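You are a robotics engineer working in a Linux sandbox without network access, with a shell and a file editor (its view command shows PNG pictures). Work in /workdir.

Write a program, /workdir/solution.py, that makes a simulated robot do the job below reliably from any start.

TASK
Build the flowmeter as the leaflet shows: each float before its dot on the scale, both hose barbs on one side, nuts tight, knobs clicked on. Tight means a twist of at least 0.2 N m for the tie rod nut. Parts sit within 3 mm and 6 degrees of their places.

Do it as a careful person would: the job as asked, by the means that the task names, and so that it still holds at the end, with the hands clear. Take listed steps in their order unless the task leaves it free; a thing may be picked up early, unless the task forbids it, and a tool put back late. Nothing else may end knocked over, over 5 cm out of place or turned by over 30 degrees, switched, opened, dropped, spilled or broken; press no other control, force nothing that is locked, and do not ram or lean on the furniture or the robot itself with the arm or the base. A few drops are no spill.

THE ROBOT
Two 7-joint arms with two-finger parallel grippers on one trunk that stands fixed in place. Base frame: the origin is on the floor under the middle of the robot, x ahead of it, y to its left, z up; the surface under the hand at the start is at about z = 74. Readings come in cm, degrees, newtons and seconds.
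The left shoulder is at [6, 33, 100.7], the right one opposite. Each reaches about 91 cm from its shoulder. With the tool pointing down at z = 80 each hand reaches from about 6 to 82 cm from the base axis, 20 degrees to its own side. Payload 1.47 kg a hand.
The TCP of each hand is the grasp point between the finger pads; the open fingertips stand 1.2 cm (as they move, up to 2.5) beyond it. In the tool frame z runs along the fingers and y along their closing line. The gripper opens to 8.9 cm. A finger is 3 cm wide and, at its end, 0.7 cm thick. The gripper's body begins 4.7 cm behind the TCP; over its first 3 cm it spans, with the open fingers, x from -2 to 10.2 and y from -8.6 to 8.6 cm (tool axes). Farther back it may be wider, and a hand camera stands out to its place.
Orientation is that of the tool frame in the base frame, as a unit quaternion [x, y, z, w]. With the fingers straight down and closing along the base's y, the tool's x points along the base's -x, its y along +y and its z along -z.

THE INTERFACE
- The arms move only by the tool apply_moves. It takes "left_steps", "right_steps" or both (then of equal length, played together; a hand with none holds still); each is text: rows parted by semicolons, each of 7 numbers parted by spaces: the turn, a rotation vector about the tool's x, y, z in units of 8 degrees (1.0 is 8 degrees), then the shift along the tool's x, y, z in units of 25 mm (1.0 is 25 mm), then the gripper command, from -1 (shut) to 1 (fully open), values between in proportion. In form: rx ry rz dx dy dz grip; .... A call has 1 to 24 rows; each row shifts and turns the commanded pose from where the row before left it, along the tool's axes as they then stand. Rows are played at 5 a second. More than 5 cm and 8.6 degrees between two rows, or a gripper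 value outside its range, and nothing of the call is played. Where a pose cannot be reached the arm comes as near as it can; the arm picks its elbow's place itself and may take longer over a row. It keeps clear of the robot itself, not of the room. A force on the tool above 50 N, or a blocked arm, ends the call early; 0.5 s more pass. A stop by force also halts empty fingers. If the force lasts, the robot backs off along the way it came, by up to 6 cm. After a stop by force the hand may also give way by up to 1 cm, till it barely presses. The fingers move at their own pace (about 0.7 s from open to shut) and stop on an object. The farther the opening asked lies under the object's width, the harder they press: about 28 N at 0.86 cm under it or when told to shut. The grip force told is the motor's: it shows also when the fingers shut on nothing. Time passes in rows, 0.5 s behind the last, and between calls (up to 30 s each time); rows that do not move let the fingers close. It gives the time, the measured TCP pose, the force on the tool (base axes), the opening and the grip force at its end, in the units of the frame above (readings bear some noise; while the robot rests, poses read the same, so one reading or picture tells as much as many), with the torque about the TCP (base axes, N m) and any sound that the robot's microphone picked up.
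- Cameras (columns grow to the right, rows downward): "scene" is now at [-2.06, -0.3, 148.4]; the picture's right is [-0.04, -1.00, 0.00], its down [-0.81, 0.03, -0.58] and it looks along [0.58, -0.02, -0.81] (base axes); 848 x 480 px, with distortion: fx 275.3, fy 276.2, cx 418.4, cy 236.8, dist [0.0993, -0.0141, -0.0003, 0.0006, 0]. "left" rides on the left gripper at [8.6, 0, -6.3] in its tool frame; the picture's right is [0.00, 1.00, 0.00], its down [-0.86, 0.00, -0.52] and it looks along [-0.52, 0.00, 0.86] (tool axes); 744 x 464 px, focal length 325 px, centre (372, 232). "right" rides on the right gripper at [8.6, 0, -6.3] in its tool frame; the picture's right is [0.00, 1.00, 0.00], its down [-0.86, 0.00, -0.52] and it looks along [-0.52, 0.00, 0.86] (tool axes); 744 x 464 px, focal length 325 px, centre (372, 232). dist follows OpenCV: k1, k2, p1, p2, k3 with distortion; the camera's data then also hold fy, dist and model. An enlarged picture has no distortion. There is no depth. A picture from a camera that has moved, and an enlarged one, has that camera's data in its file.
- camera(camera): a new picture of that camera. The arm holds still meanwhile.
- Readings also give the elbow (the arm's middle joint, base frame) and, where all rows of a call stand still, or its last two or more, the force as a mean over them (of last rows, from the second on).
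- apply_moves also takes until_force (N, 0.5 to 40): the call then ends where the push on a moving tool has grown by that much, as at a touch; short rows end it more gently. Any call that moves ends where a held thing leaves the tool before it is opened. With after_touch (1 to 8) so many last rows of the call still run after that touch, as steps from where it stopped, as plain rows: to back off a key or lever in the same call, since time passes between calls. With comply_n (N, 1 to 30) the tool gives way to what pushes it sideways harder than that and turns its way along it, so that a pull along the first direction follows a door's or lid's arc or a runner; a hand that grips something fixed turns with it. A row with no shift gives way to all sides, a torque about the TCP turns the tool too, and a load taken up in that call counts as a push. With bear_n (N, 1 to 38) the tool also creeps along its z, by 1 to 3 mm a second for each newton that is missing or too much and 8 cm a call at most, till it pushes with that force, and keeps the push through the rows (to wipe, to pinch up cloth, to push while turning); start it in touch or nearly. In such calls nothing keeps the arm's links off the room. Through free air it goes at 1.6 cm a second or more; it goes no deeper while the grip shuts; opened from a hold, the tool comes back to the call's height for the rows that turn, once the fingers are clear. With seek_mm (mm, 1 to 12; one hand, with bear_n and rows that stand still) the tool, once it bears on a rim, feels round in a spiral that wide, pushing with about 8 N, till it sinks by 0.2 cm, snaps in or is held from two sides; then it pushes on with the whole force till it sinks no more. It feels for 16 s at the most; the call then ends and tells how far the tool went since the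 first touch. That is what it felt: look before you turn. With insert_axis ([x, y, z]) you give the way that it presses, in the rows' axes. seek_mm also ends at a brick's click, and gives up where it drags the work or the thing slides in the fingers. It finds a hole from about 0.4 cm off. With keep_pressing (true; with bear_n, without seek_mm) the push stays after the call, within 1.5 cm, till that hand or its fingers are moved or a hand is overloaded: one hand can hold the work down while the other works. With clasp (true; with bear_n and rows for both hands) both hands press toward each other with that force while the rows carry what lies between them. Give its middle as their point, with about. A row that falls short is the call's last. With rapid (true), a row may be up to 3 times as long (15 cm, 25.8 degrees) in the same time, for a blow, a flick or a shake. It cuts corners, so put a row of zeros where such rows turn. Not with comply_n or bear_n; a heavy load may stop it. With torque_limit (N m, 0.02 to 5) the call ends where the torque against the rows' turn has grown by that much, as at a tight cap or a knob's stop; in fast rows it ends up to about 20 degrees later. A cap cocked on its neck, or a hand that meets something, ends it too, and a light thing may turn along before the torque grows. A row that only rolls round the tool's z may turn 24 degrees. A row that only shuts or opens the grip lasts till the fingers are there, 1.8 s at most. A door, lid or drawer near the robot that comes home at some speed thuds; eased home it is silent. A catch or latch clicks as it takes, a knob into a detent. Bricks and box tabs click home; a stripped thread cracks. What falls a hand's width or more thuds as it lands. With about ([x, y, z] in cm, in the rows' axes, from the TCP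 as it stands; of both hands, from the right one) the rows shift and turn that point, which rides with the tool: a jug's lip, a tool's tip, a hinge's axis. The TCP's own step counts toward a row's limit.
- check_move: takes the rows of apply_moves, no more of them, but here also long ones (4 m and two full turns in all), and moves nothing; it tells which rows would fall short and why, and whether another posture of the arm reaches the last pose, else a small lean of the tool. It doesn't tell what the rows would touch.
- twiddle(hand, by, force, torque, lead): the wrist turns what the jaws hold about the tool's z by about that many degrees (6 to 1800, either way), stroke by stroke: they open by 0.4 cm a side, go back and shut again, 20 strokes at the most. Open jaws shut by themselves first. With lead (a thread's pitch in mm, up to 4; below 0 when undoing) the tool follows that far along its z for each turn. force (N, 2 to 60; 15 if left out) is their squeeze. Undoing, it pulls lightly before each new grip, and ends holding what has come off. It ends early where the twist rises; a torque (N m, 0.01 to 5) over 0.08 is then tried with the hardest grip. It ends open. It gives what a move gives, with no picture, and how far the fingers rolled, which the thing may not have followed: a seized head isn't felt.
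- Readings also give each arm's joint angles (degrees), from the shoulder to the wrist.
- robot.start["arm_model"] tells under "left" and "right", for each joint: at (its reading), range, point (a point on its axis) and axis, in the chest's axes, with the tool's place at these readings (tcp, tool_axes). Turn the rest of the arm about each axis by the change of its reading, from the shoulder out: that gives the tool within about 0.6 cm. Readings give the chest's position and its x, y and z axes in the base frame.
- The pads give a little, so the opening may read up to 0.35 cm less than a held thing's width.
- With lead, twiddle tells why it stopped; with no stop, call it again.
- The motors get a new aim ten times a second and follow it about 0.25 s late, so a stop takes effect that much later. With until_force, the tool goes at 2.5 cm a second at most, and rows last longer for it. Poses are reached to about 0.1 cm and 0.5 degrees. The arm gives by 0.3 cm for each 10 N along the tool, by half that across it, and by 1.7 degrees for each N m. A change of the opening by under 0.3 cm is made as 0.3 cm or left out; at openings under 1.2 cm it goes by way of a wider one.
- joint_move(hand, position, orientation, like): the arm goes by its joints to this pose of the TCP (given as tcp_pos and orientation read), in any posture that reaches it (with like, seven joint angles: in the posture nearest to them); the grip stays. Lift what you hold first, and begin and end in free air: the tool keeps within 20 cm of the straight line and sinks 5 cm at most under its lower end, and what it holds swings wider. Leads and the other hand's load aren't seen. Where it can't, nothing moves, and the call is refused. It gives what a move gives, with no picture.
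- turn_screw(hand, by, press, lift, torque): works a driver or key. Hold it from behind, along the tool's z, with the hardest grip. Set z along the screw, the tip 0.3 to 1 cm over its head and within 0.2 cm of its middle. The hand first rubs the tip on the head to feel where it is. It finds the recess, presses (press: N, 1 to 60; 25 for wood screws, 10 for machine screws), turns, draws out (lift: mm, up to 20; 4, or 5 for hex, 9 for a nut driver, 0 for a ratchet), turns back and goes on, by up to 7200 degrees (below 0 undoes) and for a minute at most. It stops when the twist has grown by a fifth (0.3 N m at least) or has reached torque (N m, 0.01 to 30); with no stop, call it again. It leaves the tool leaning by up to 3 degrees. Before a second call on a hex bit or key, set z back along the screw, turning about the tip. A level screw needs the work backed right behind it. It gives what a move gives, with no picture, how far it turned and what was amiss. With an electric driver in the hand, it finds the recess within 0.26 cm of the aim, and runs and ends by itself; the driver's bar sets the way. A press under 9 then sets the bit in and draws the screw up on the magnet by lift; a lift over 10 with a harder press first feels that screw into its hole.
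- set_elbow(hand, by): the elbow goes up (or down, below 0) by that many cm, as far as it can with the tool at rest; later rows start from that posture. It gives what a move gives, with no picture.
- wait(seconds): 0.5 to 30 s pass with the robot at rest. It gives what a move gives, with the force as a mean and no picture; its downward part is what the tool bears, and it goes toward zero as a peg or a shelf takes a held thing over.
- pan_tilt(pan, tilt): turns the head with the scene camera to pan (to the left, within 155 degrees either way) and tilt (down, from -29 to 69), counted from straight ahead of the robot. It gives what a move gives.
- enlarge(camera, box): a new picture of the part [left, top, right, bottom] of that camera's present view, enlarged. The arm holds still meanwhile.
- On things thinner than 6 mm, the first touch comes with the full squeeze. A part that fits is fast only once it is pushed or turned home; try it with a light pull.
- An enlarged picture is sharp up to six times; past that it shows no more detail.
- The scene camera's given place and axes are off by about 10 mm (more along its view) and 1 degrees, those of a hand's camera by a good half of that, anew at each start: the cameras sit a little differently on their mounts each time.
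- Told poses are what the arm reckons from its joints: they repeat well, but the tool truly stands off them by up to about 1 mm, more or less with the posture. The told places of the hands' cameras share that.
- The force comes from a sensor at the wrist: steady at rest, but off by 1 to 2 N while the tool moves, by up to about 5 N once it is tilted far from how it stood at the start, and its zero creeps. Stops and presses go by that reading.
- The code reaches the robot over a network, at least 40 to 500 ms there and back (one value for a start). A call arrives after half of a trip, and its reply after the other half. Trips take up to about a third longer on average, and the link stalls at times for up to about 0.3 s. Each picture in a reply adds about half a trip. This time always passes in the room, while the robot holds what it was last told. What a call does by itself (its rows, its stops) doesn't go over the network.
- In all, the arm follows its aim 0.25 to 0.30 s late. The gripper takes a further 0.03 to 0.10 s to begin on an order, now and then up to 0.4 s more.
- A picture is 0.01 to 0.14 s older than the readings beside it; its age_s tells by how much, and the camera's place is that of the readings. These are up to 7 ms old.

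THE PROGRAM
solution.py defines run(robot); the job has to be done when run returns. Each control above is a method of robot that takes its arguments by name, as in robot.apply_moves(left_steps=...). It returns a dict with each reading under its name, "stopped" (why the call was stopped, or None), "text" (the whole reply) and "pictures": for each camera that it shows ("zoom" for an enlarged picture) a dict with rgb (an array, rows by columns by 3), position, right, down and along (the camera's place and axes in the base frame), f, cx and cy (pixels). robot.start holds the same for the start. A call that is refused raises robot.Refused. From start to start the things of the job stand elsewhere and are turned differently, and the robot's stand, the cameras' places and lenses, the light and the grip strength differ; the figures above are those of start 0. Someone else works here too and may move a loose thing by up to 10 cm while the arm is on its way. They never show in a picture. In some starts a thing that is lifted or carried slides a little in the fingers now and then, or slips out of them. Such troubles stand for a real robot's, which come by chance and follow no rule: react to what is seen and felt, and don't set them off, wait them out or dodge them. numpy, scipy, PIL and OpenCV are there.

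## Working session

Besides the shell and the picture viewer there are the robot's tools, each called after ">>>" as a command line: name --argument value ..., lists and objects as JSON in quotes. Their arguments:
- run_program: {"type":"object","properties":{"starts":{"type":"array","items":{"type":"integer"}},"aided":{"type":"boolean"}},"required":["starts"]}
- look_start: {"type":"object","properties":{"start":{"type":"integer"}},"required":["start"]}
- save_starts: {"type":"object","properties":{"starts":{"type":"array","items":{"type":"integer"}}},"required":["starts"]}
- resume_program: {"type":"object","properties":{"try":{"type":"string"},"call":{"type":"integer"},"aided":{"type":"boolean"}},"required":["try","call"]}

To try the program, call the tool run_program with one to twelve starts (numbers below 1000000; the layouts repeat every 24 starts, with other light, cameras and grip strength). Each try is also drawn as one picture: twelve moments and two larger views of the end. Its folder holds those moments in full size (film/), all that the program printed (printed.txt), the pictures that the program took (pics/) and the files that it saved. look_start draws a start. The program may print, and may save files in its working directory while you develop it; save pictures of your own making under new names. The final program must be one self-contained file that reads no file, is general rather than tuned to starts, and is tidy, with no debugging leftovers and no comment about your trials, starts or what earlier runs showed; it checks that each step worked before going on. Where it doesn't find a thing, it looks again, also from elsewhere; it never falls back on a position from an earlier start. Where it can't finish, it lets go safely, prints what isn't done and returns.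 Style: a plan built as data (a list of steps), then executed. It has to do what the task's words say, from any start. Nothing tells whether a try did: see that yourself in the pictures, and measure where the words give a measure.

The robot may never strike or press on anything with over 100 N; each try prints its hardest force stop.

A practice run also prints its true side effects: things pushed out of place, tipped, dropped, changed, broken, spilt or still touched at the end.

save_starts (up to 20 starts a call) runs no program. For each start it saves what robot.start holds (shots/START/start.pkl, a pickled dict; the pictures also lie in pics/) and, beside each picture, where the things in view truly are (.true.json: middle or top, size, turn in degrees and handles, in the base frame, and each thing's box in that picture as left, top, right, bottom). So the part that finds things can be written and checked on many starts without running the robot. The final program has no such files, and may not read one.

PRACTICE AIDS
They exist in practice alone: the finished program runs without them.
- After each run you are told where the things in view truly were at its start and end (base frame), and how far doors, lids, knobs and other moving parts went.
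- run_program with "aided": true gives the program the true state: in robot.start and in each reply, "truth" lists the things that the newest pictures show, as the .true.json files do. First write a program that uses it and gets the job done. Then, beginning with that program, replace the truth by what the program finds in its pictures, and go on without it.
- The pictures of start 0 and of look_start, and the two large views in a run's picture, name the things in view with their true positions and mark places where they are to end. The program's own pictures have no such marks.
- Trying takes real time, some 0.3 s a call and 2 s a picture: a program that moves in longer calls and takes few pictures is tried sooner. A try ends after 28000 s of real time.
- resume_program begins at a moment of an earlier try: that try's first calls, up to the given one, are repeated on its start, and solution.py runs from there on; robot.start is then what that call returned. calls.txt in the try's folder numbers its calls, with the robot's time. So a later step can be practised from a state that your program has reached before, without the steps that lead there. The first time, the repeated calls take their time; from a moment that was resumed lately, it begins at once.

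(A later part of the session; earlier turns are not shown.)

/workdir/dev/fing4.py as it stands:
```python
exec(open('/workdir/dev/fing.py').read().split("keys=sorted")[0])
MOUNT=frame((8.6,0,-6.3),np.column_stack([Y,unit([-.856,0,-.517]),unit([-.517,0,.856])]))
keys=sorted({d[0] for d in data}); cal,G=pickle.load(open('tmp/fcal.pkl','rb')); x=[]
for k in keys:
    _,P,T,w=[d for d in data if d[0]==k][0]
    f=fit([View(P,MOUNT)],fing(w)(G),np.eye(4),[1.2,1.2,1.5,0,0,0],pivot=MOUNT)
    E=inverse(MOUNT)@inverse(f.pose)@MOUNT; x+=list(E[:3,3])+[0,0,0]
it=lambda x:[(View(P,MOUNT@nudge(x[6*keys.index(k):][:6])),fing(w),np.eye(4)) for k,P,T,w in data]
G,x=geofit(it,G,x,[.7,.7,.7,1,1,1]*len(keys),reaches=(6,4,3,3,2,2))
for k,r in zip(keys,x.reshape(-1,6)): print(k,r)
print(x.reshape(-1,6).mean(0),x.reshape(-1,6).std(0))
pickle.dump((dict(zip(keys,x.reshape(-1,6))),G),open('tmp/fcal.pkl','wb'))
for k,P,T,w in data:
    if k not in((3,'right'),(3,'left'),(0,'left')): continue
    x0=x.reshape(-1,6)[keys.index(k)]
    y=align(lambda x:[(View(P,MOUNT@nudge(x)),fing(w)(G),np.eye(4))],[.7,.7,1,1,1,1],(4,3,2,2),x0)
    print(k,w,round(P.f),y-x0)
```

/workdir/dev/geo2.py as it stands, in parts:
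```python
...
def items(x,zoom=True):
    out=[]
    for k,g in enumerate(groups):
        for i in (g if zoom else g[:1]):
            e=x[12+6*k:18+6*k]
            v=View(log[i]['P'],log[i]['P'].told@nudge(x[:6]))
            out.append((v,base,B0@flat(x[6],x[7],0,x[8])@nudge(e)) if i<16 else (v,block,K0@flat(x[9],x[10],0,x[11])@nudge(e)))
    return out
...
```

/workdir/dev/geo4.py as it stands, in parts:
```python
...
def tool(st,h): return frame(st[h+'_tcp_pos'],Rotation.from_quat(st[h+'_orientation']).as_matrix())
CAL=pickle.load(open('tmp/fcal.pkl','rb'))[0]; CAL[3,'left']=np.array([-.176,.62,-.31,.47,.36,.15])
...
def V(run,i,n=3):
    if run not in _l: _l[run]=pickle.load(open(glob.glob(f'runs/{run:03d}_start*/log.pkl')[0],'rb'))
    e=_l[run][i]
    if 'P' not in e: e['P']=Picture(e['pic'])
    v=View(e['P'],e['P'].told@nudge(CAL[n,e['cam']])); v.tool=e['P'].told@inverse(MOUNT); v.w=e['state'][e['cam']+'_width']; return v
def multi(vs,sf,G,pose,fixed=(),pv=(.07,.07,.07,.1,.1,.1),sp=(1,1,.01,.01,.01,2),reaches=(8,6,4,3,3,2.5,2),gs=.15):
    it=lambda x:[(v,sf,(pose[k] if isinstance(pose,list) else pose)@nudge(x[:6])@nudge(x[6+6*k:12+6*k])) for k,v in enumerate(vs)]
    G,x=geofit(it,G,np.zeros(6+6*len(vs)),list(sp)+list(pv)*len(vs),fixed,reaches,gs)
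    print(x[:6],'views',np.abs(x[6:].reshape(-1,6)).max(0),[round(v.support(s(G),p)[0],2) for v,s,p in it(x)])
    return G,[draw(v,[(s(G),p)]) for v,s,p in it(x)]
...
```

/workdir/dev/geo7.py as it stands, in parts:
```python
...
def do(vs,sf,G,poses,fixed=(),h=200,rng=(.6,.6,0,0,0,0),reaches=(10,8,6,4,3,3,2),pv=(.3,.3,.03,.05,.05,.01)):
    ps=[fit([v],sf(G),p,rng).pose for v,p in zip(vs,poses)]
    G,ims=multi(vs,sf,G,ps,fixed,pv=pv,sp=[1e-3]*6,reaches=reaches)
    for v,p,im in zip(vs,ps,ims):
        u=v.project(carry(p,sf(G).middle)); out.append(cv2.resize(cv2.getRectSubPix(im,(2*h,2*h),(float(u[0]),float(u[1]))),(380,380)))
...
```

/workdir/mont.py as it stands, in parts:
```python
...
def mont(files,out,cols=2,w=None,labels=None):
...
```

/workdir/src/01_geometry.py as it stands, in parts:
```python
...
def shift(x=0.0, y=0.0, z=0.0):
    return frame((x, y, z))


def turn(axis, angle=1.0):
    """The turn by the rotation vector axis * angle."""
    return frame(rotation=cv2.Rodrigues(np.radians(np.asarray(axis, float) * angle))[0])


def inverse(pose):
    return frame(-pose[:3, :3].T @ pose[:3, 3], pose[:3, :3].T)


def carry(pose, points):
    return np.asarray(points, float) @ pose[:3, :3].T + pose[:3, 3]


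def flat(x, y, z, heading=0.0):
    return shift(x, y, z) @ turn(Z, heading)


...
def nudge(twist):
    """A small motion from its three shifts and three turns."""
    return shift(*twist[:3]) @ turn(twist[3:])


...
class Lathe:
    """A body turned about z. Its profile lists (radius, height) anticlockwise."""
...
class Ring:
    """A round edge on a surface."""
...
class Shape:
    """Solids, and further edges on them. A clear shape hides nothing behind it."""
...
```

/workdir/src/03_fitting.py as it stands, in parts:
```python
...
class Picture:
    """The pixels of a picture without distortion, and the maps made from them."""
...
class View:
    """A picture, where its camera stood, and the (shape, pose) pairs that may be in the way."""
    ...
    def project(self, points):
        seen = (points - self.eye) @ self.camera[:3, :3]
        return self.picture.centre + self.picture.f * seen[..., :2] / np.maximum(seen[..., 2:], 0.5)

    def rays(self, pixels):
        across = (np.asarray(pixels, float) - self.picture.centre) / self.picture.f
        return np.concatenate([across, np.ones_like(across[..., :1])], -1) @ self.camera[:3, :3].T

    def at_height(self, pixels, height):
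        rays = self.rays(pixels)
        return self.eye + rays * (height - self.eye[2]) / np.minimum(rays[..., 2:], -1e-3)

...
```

View /workdir/tmp/a.png

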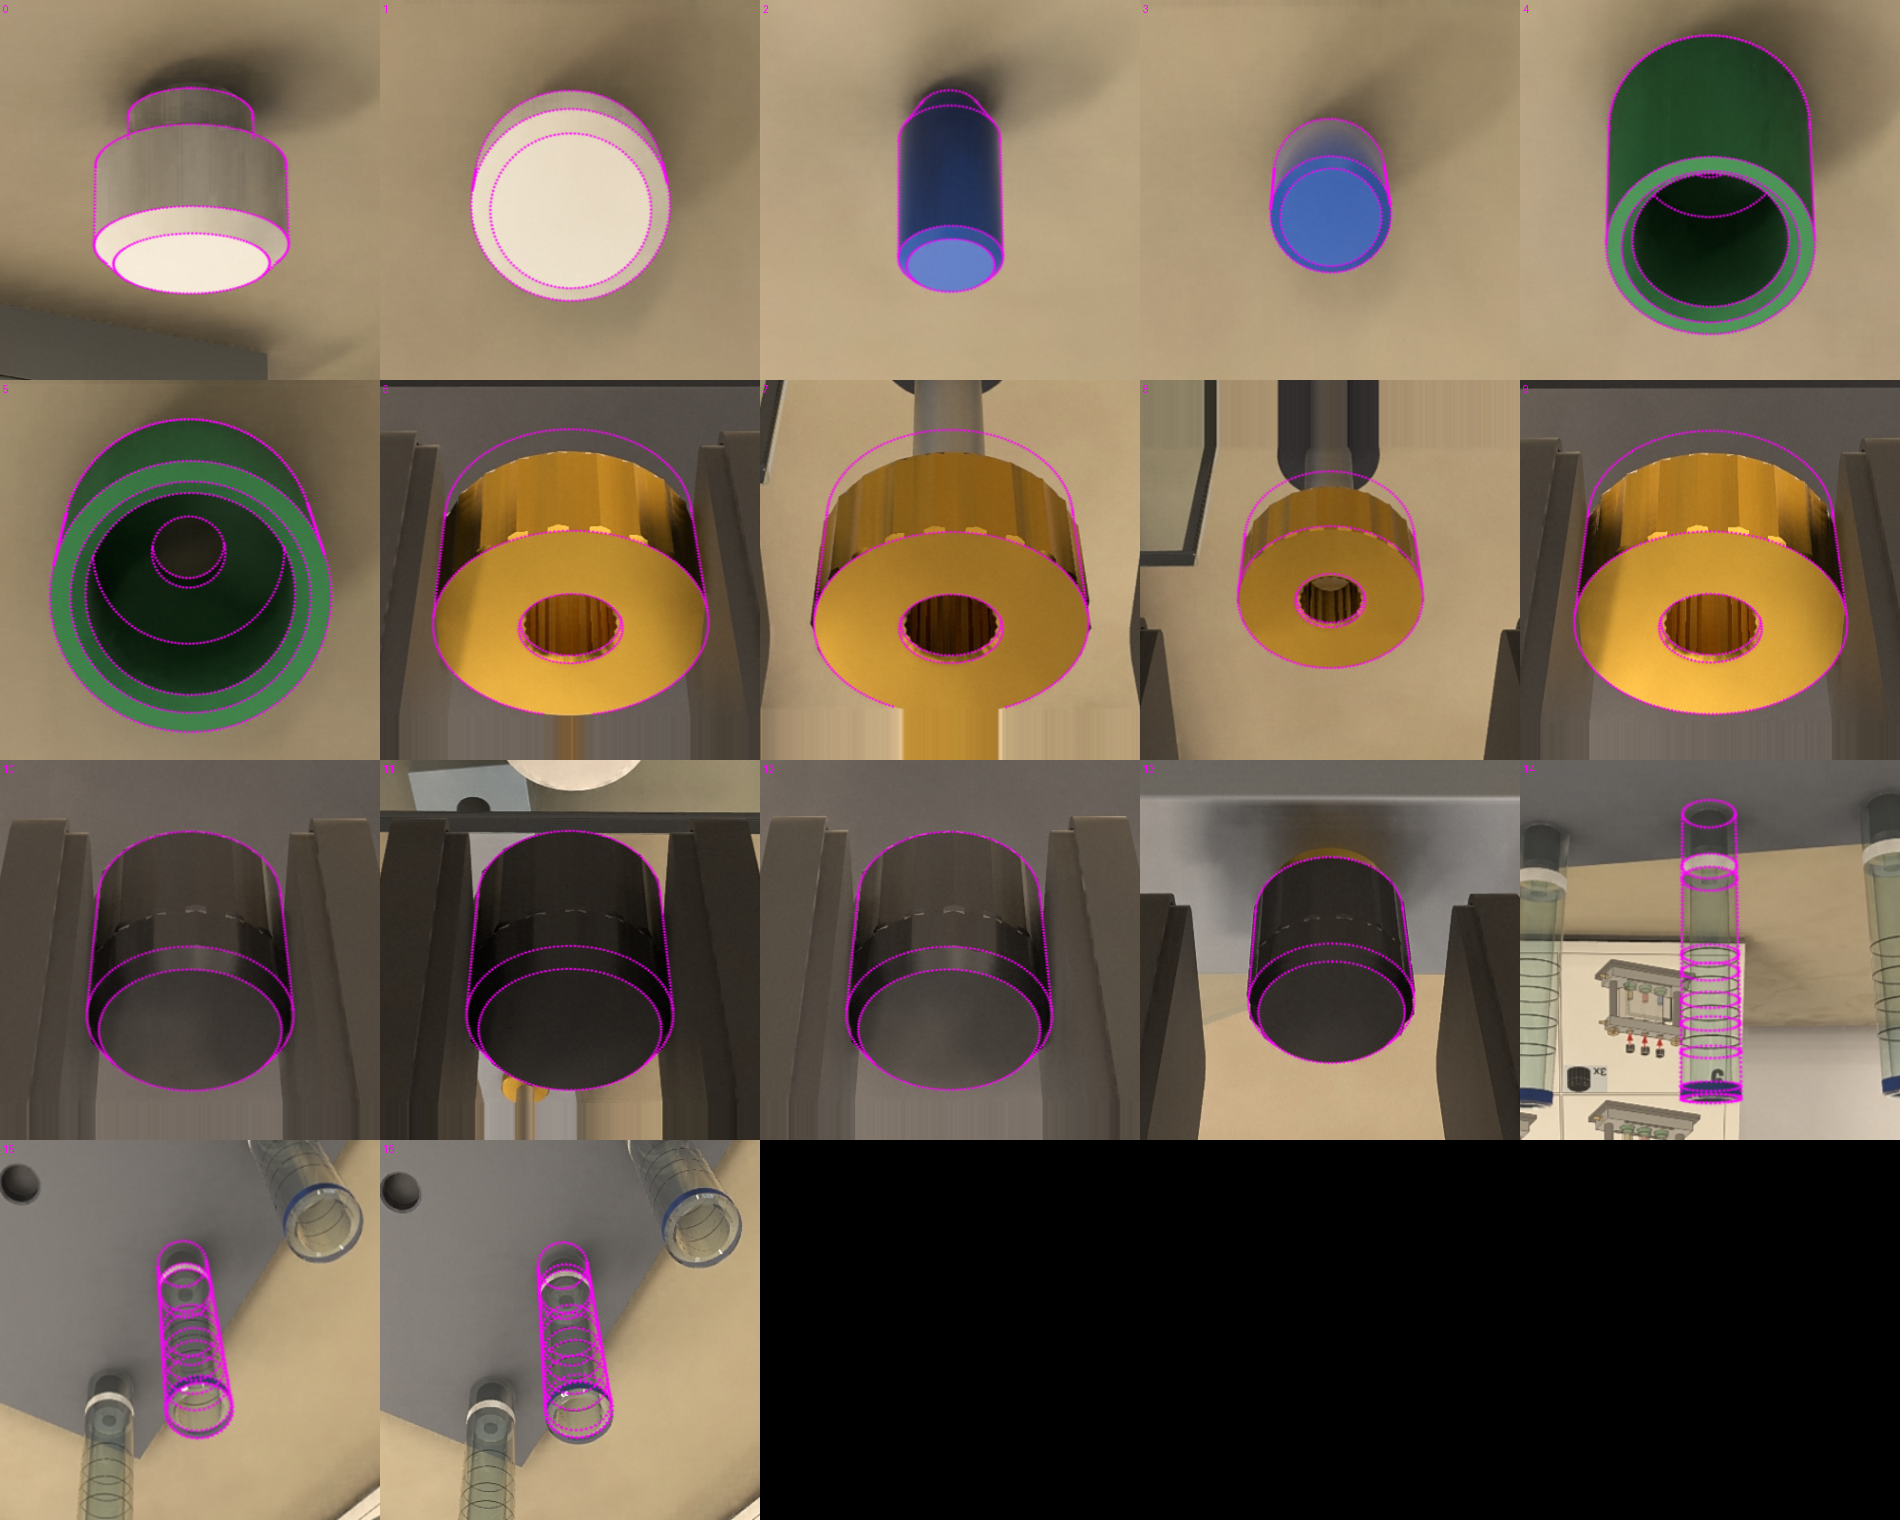

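```bash
cd /workdir && cat > dev/geo8.py <<'E'
exec(open('/workdir/dev/geo7.py').read().split("do([V(7,21)")[0])
vs=[V(10,12),V(10,15),V(10,18),V(11,15)]
do(vs,lambda g:Shape([Lathe([(g['r0'],g['h0']),(g['r1'],g['h0']),(g['r1'],g['h']),(g['r2'],g['h']),(g['r0'],g['h']-.08)])]),dict(r0=.42,r2=.5,r1=1.29,h=1.4,h0=.35),[shift(*(vs[0].tool[:3,3]-[0,0,2.73])),shift(53.68,-6.2,90.2),shift(53.68,-6.2,89.7),shift(*(vs[3].tool[:3,3]-[0,0,2.81]))],rng=(.4,.4,.4,0,0,0),pv=(.3,.3,.1,.5,.5,.01))
tube=lambda g:Shape([Lathe([(0,0),(g['r'],0),(g['r'],10.5),(0,10.5)])],[Ring(g['rb'],shift(z=g[k])) for k in('b0','b1','w0','w1')])
G=dict(r=.99,rb=1.,b0=9.9,b1=10.3,w0=2.1,w1=2.6)
do([V(7,27),V(7,28),V(7,29)],tube,G,[shift(50.9,32.4,75.5)]*3,h=170,reaches=(5,4,3,3,2))
vs=[V(9,2),V(9,3),V(9,4),V(9,6)]
do(vs,tube,G,[shift(*(v.tool[:3,3]-[0,0,10.52])) for v in vs[:2]]+[shift(53.68,1.82,76.6)]*2,h=230,reaches=(5,4,3,3,2),rng=(.3,.3,.2,0,0,0),pv=(.3,.3,.1,.5,.5,.01))
crop=lambda im,u,h:cv2.resize(cv2.getRectSubPix(im,(2*h,2*h),u),(380,380),interpolation=cv2.INTER_CUBIC)
out+=[V(5,13,0).picture.rgb[42:422,182:562],crop(V(10,2).picture.rgb,(678,222),50),crop(pickle.load(open('shots/8/start.pkl','rb'))['pictures']['right']['rgb'],(355,379),20),V(5,4,0).picture.rgb[42:422,182:562]]
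mont(out,'tmp/a.png',5)
E
python dev/geo8.py
```

```text
{'r0': 0.465, 'r2': 0.492, 'r1': 1.303, 'h': 1.366, 'h0': 0.332} med 0.26153722405433655
[-0. -0.  0.  0. -0. -0.] views [0.044 0.005 0.022 0.425 0.407 0.   ] [0.92, 0.91, 0.9, 0.94]
{'r': 0.987, 'rb': 1.001, 'b0': 10.102, 'b1': 10.491, 'w0': 2.147, 'w1': 2.661} med 0.3366215378046036
[-0.  0. -0. -0. -0.  0.] views [0.092 0.088 0.014 0.002 0.001 0.   ] [0.89, 0.92, 0.91]
{'r': 0.992, 'rb': 1.0, 'b0': 9.93, 'b1': 10.317, 'w0': 1.906, 'w1': 2.429} med 0.4445836041122675
[ 0. -0. -0. -0. -0. -0.] views [0.099 0.05  0.042 0.529 0.578 0.   ] [0.89, 0.81, 0.83, 0.79]
```

View /workdir/tmp/a.png

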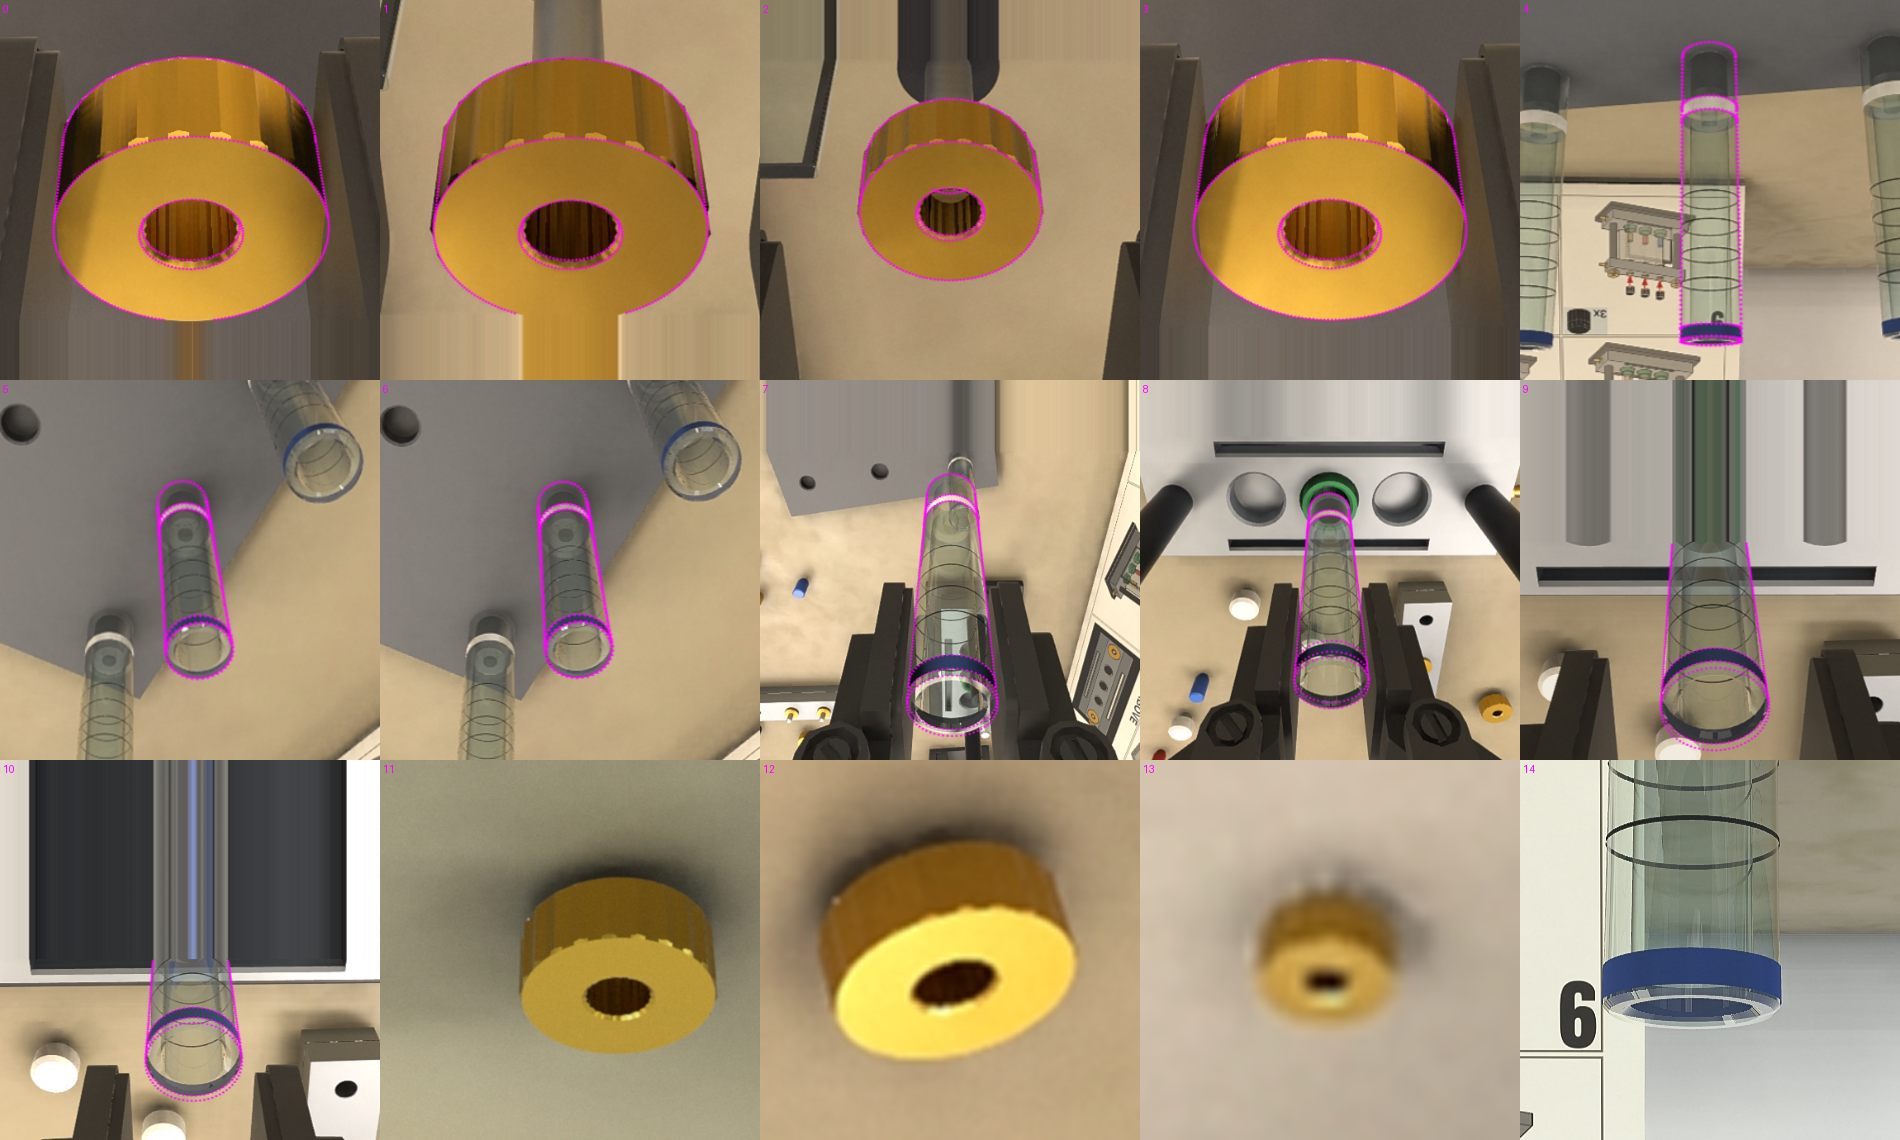

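```bash
cd /workdir
ls runs/004_start4/pics runs/004_start21/pics; cat > dev/leaf.py <<'E'
exec(open('/workdir/dev/geo4.py').read())
out=[]
for n in (13,14,12,19):
    p=pickle.load(open(f'shots/{n}/start.pkl','rb'))['pictures']['scene']
    K=np.array([[p['f'],0,p['cx']],[0,p['fy'],p['cy']],[0,0,1]]); K2=np.array([[900,0,420],[0,900,560],[0,0,1.]])
    im=cv2.undistort(p['rgb'],K,np.array(p['dist']),None,K2)
    out.append(im); pickle.dump({**p,'rgb':im,'f':900,'cx':420,'cy':560},open(f'tmp/leaf{n}.pkl','wb'))
mont(out,'tmp/a.png',2)
E
python dev/leaf.py
```

```text
runs/004_start21/pics:
000_left.json
000_left.png
000_right.json
000_right.png
000_scene.json
000_scene.png
002_zoom.json
002_zoom.png
003_zoom.json
003_zoom.png

runs/004_start4/pics:
000_left.json
000_left.png
000_right.json
000_right.png
000_scene.json
000_scene.png
002_zoom.json
002_zoom.png
003_zoom.json
003_zoom.png
```

View /workdir/tmp/a.png

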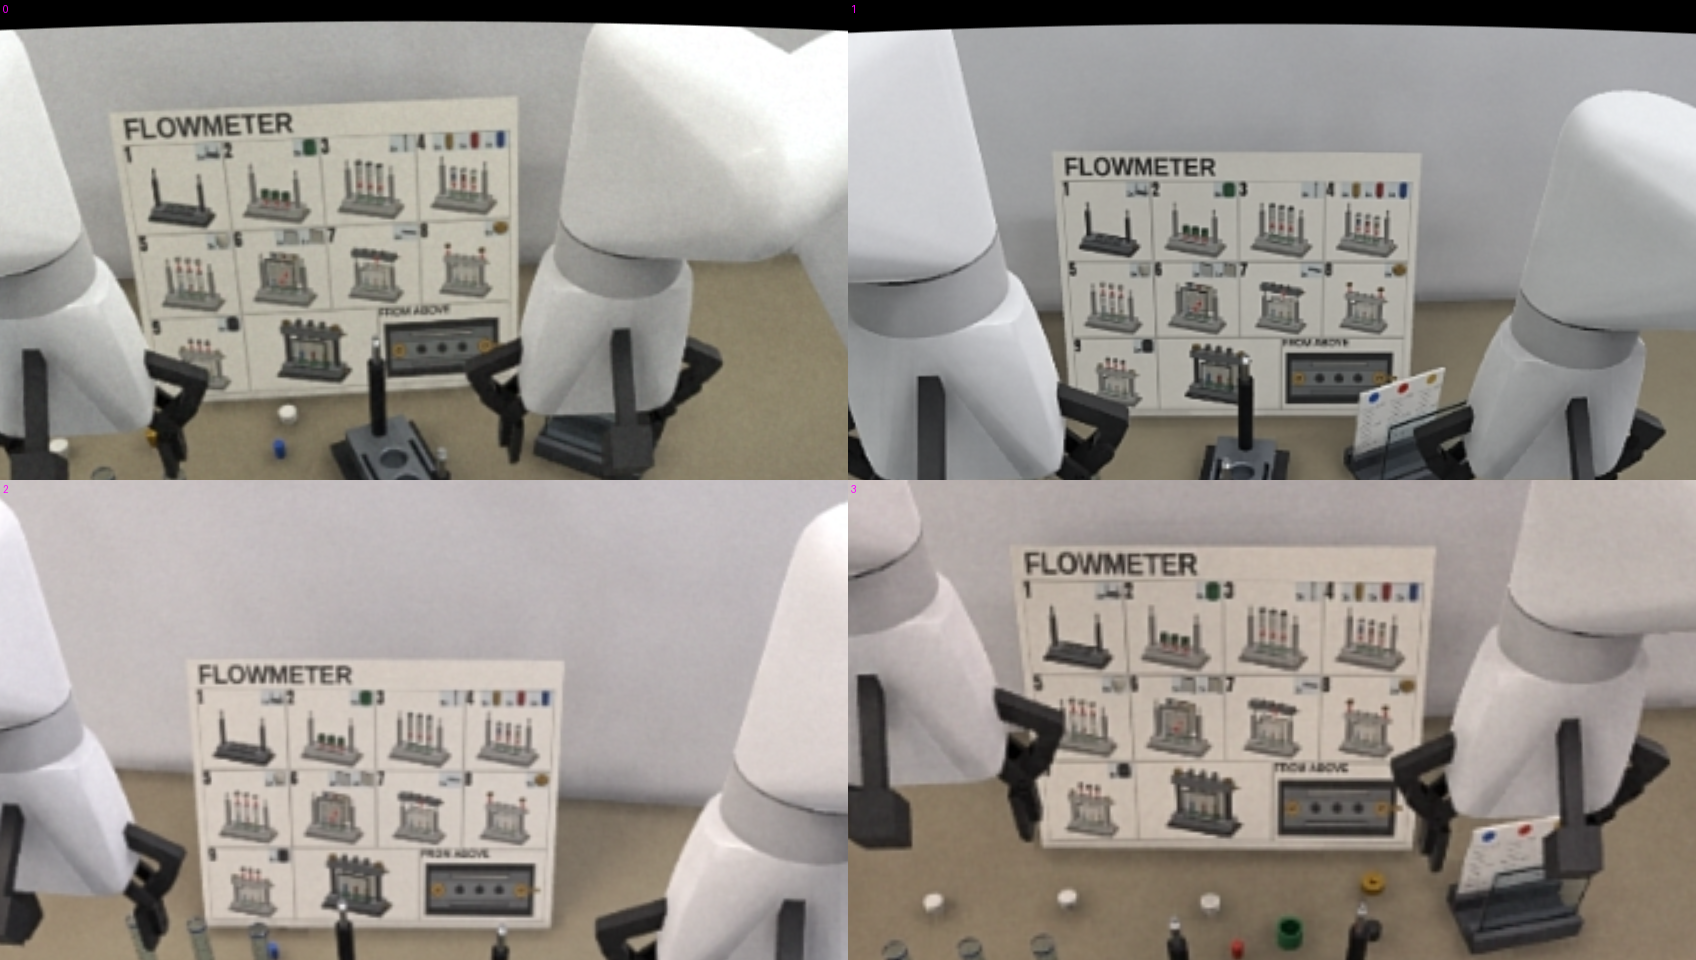

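```bash
cd /workdir && cat > dev/leaf2.py <<'E'
exec(open('/workdir/dev/geo4.py').read())
from scipy.optimize import least_squares
C={12:[(186,178),(564,181),(550,447),(207,447)],19:[(162,65),(587,67),(564,371),(194,368)],14:[(205,152),(573,153),(560,415),(226,415)]}
for n,c in C.items():
    P=Picture(pickle.load(open(f'tmp/leaf{n}.pkl','rb'))); v=View(P,P.told)
    T=lambda x:flat(x[0],x[1],74,x[2])@turn(X,-x[5])
    r=least_squares(lambda x:(v.project(carry(T(x),[(-x[3]/2,0,x[4]),(x[3]/2,0,x[4]),(x[3]/2,0,0),(-x[3]/2,0,0)]))-c).ravel(),[80,0,-90,40,30,20])
    print(n,r.x,np.abs(r.fun).max())
    if n==12:
        for u in [(424,383),(537,437),(198,208),(550,210),(208,368),(213,441),(545,441),(300,420),(418,420)]:
            Q=inverse(T(r.x)); e=carry(Q,v.eye); d=Q[:3,:3]@v.rays(u); print(u,e-d*e[1]/d[1])
v=V(10,4); print([v.at_height(u,74) for u in [(77,150),(270,176),(95,222)]])
v=V(10,7); print([v.at_height(u,74) for u in [(17,151),(217,177)]])
S=pickle.load(open('shots/3/start.pkl','rb')); P=Picture(S['pictures']['left']); v=View(P,P.told@nudge(CAL[3,'left'])); print([v.at_height(u,74) for u in [(220,269),(501,280),(400,374),(630,370),(744,175)]])
P=Picture(S['pictures']['right']); v=View(P,P.told@nudge(CAL[3,'right'])); print([v.at_height(u,74) for u in [(558,200),(508,328),(139,353),(0,112)]])
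E
python dev/leaf2.py
```

```text
12 [ 79.205  16.109 -83.356  42.053  30.25   29.876] 0.94684012162611
(424, 383) [5.564 0.    7.808]
(537, 437) [19.38   0.     1.321]
(198, 208) [-19.935   0.     27.24 ]
(550, 210) [19.627  0.    27.143]
(208, 368) [-20.172   0.      9.484]
(213, 441) [-20.237   0.      0.662]
(545, 441) [20.38  0.    0.83]
(300, 420) [-9.469  0.     3.293]
(418, 420) [4.856 0.    3.35 ]
19 [ 75.229   0.96  -93.175  43.12   31.035  29.843] 0.1466376995120413
14 [ 87.637  -2.431 -93.424  42.674  30.639  28.819] 0.6255340868621033
[array([84.133, -8.429, 74.   ]), array([65.181, -7.38 , 74.   ]), array([84.641,  0.583, 74.   ])]
[array([84.456, -8.246, 74.   ]), array([64.939, -7.277, 74.   ])]
[array([65.336, -7.684, 74.   ]), array([67.562, 35.2  , 74.   ]), array([90.369, 20.598, 74.   ]), array([89.437, 64.246, 74.   ]), array([50.42 , 62.982, 74.   ])]
[array([65.125, -6.874, 74.   ]), array([84.376, -8.019, 74.   ]), array([ 89.767, -60.538,  74.   ]), array([ 56.172, -60.784,  74.   ])]
```

```bash
cd /workdir && cat > dev/col.py <<'E'
exec(open('/workdir/dev/geo4.py').read())
import collections
D=collections.defaultdict(list); tabs=[]
def feat(rgb):
    l=np.log(np.asarray(rgb,float)+8); return np.stack([l[...,0]-l[...,1],l[...,1]-l[...,2],l.mean(-1)],-1)
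for n in range(24):
    S=pickle.load(open(f'shots/{n}/start.pkl','rb'))
    for cam in('left','right','scene'):
        rgb=S['pictures'][cam]['rgb']; F=feat(rgb); t=json.load(open(f'shots/{n}/pics/000_{cam}.true.json')); t=t['things'] if isinstance(t,dict) else t
        ring=[]
        for x in t:
            if max(x['size'])<3 and x.get('box'):
                l,u,r,b=map(int,x['box']); 
                if l>10 and u>10 and r<rgb.shape[1]-10 and b<rgb.shape[0]-10: ring+=[F[u-8,l-8],F[b+8,r+8],F[u-8,r+8],F[b+8,l-8]]
        if len(ring)<8: continue
        T=np.median(ring,0); tabs.append(T); D['table']+=list(np.array(ring)-T)
        if cam=='scene': continue
        for x in t:
            if not x.get('box'): continue
            l,u,r,b=x['box']; c=(int((u+b)/2),int((l+r)/2))
            if 3<c[0]<460 and 3<c[1]<740 and max(x['size'])<3: D[x['name']]+=list(F[c[0]-2:c[0]+3:2,c[1]-2:c[1]+3:2].reshape(-1,3)-T)
print('table abs',np.percentile(tabs,[0,10,50,90,100],axis=0).T)
for k,v in D.items(): print(k,len(v),'\n',np.percentile(v,[10,25,50,75,90],axis=0).T)
for run in (10,7):
  for i in (0,1,2,3,4,5,6,15,16,17,18,22):
    v=V(run,i); F=feat(v.picture.rgb).reshape(-1,3); m=(abs(F[:,0]-.16)<.06)&(abs(F[:,1]-.28)<.08); print(run,i,round(m.mean(),2),np.median(F[m],0))
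E
python dev/col.py
```

```text
table abs [[-0.012  0.037  0.072  0.116  0.226]
 [ 0.042  0.108  0.166  0.224  0.263]
 [ 4.638  4.801  4.934  5.073  5.227]]
table 1940 
 [[-0.039 -0.008  0.     0.007  0.013]
 [-0.073 -0.015  0.     0.01   0.02 ]
 [-0.3   -0.074  0.     0.044  0.091]]
seal cup 873 
 [[-1.116 -0.879 -0.767 -0.64  -0.468]
 [ 0.103  0.2    0.263  0.325  0.423]
 [-1.848 -1.535 -1.153 -0.804 -0.501]]
blue float 333 
 [[-0.543 -0.487 -0.442 -0.376 -0.288]
 [-0.801 -0.772 -0.736 -0.683 -0.632]
 [-0.954 -0.867 -0.552 -0.231 -0.144]]
float stop 981 
 [[-0.083 -0.068 -0.058 -0.048 -0.041]
 [-0.175 -0.148 -0.133 -0.116 -0.098]
 [ 0.069  0.423  0.486  0.526  0.556]]
red float 315 
 [[ 0.801  0.883  0.995  1.065  1.129]
 [-0.105 -0.08   0.001  0.062  0.095]
 [-1.158 -1.068 -0.93  -0.395 -0.295]]
gold float 324 
 [[ 0.057  0.125  0.159  0.233  0.249]
 [ 0.312  0.587  0.769  0.951  1.122]
 [-0.96  -0.862 -0.52  -0.163  0.035]]
tie rod nut 9 
 [[ 0.059  0.191  0.212  0.343  0.455]
 [ 0.092  0.183  0.27   0.425  0.877]
 [-2.442 -2.374 -2.329 -1.422 -1.146]]
10 0 0.67 [0.138 0.24  4.955]
10 1 0.76 [0.14  0.251 5.051]
10 2 0.61 [0.141 0.25  5.03 ]
10 3 0.55 [0.142 0.247 4.956]
10 4 0.47 [0.14  0.252 5.024]
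10 5 0.38 [0.138 0.247 4.987]
10 6 0.39 [0.138 0.247 5.029]
10 15 0.38 [0.137 0.253 5.087]
10 16 0.38 [0.138 0.254 4.955]
10 17 0.37 [0.137 0.254 5.061]
10 18 0.51 [0.137 0.253 5.045]
10 22 0.48 [0.137 0.251 5.113]
7 0 0.56 [0.126 0.254 5.059]
7 1 0.06 [0.131 0.259 4.825]
7 2 0.42 [0.129 0.261 4.969]
7 3 0.2 [0.136 0.272 5.11 ]
7 4 0.43 [0.122 0.236 5.003]
7 5 0.21 [0.12  0.242 4.997]
7 6 0.45 [0.121 0.231 5.071]
7 15 0.14 [0.13  0.265 4.836]
7 16 0.76 [0.126 0.247 5.131]
7 17 0.65 [0.121 0.222 5.197]
7 18 0.68 [0.121 0.222 5.199]
7 22 0.89 [0.125 0.233 4.998]
```

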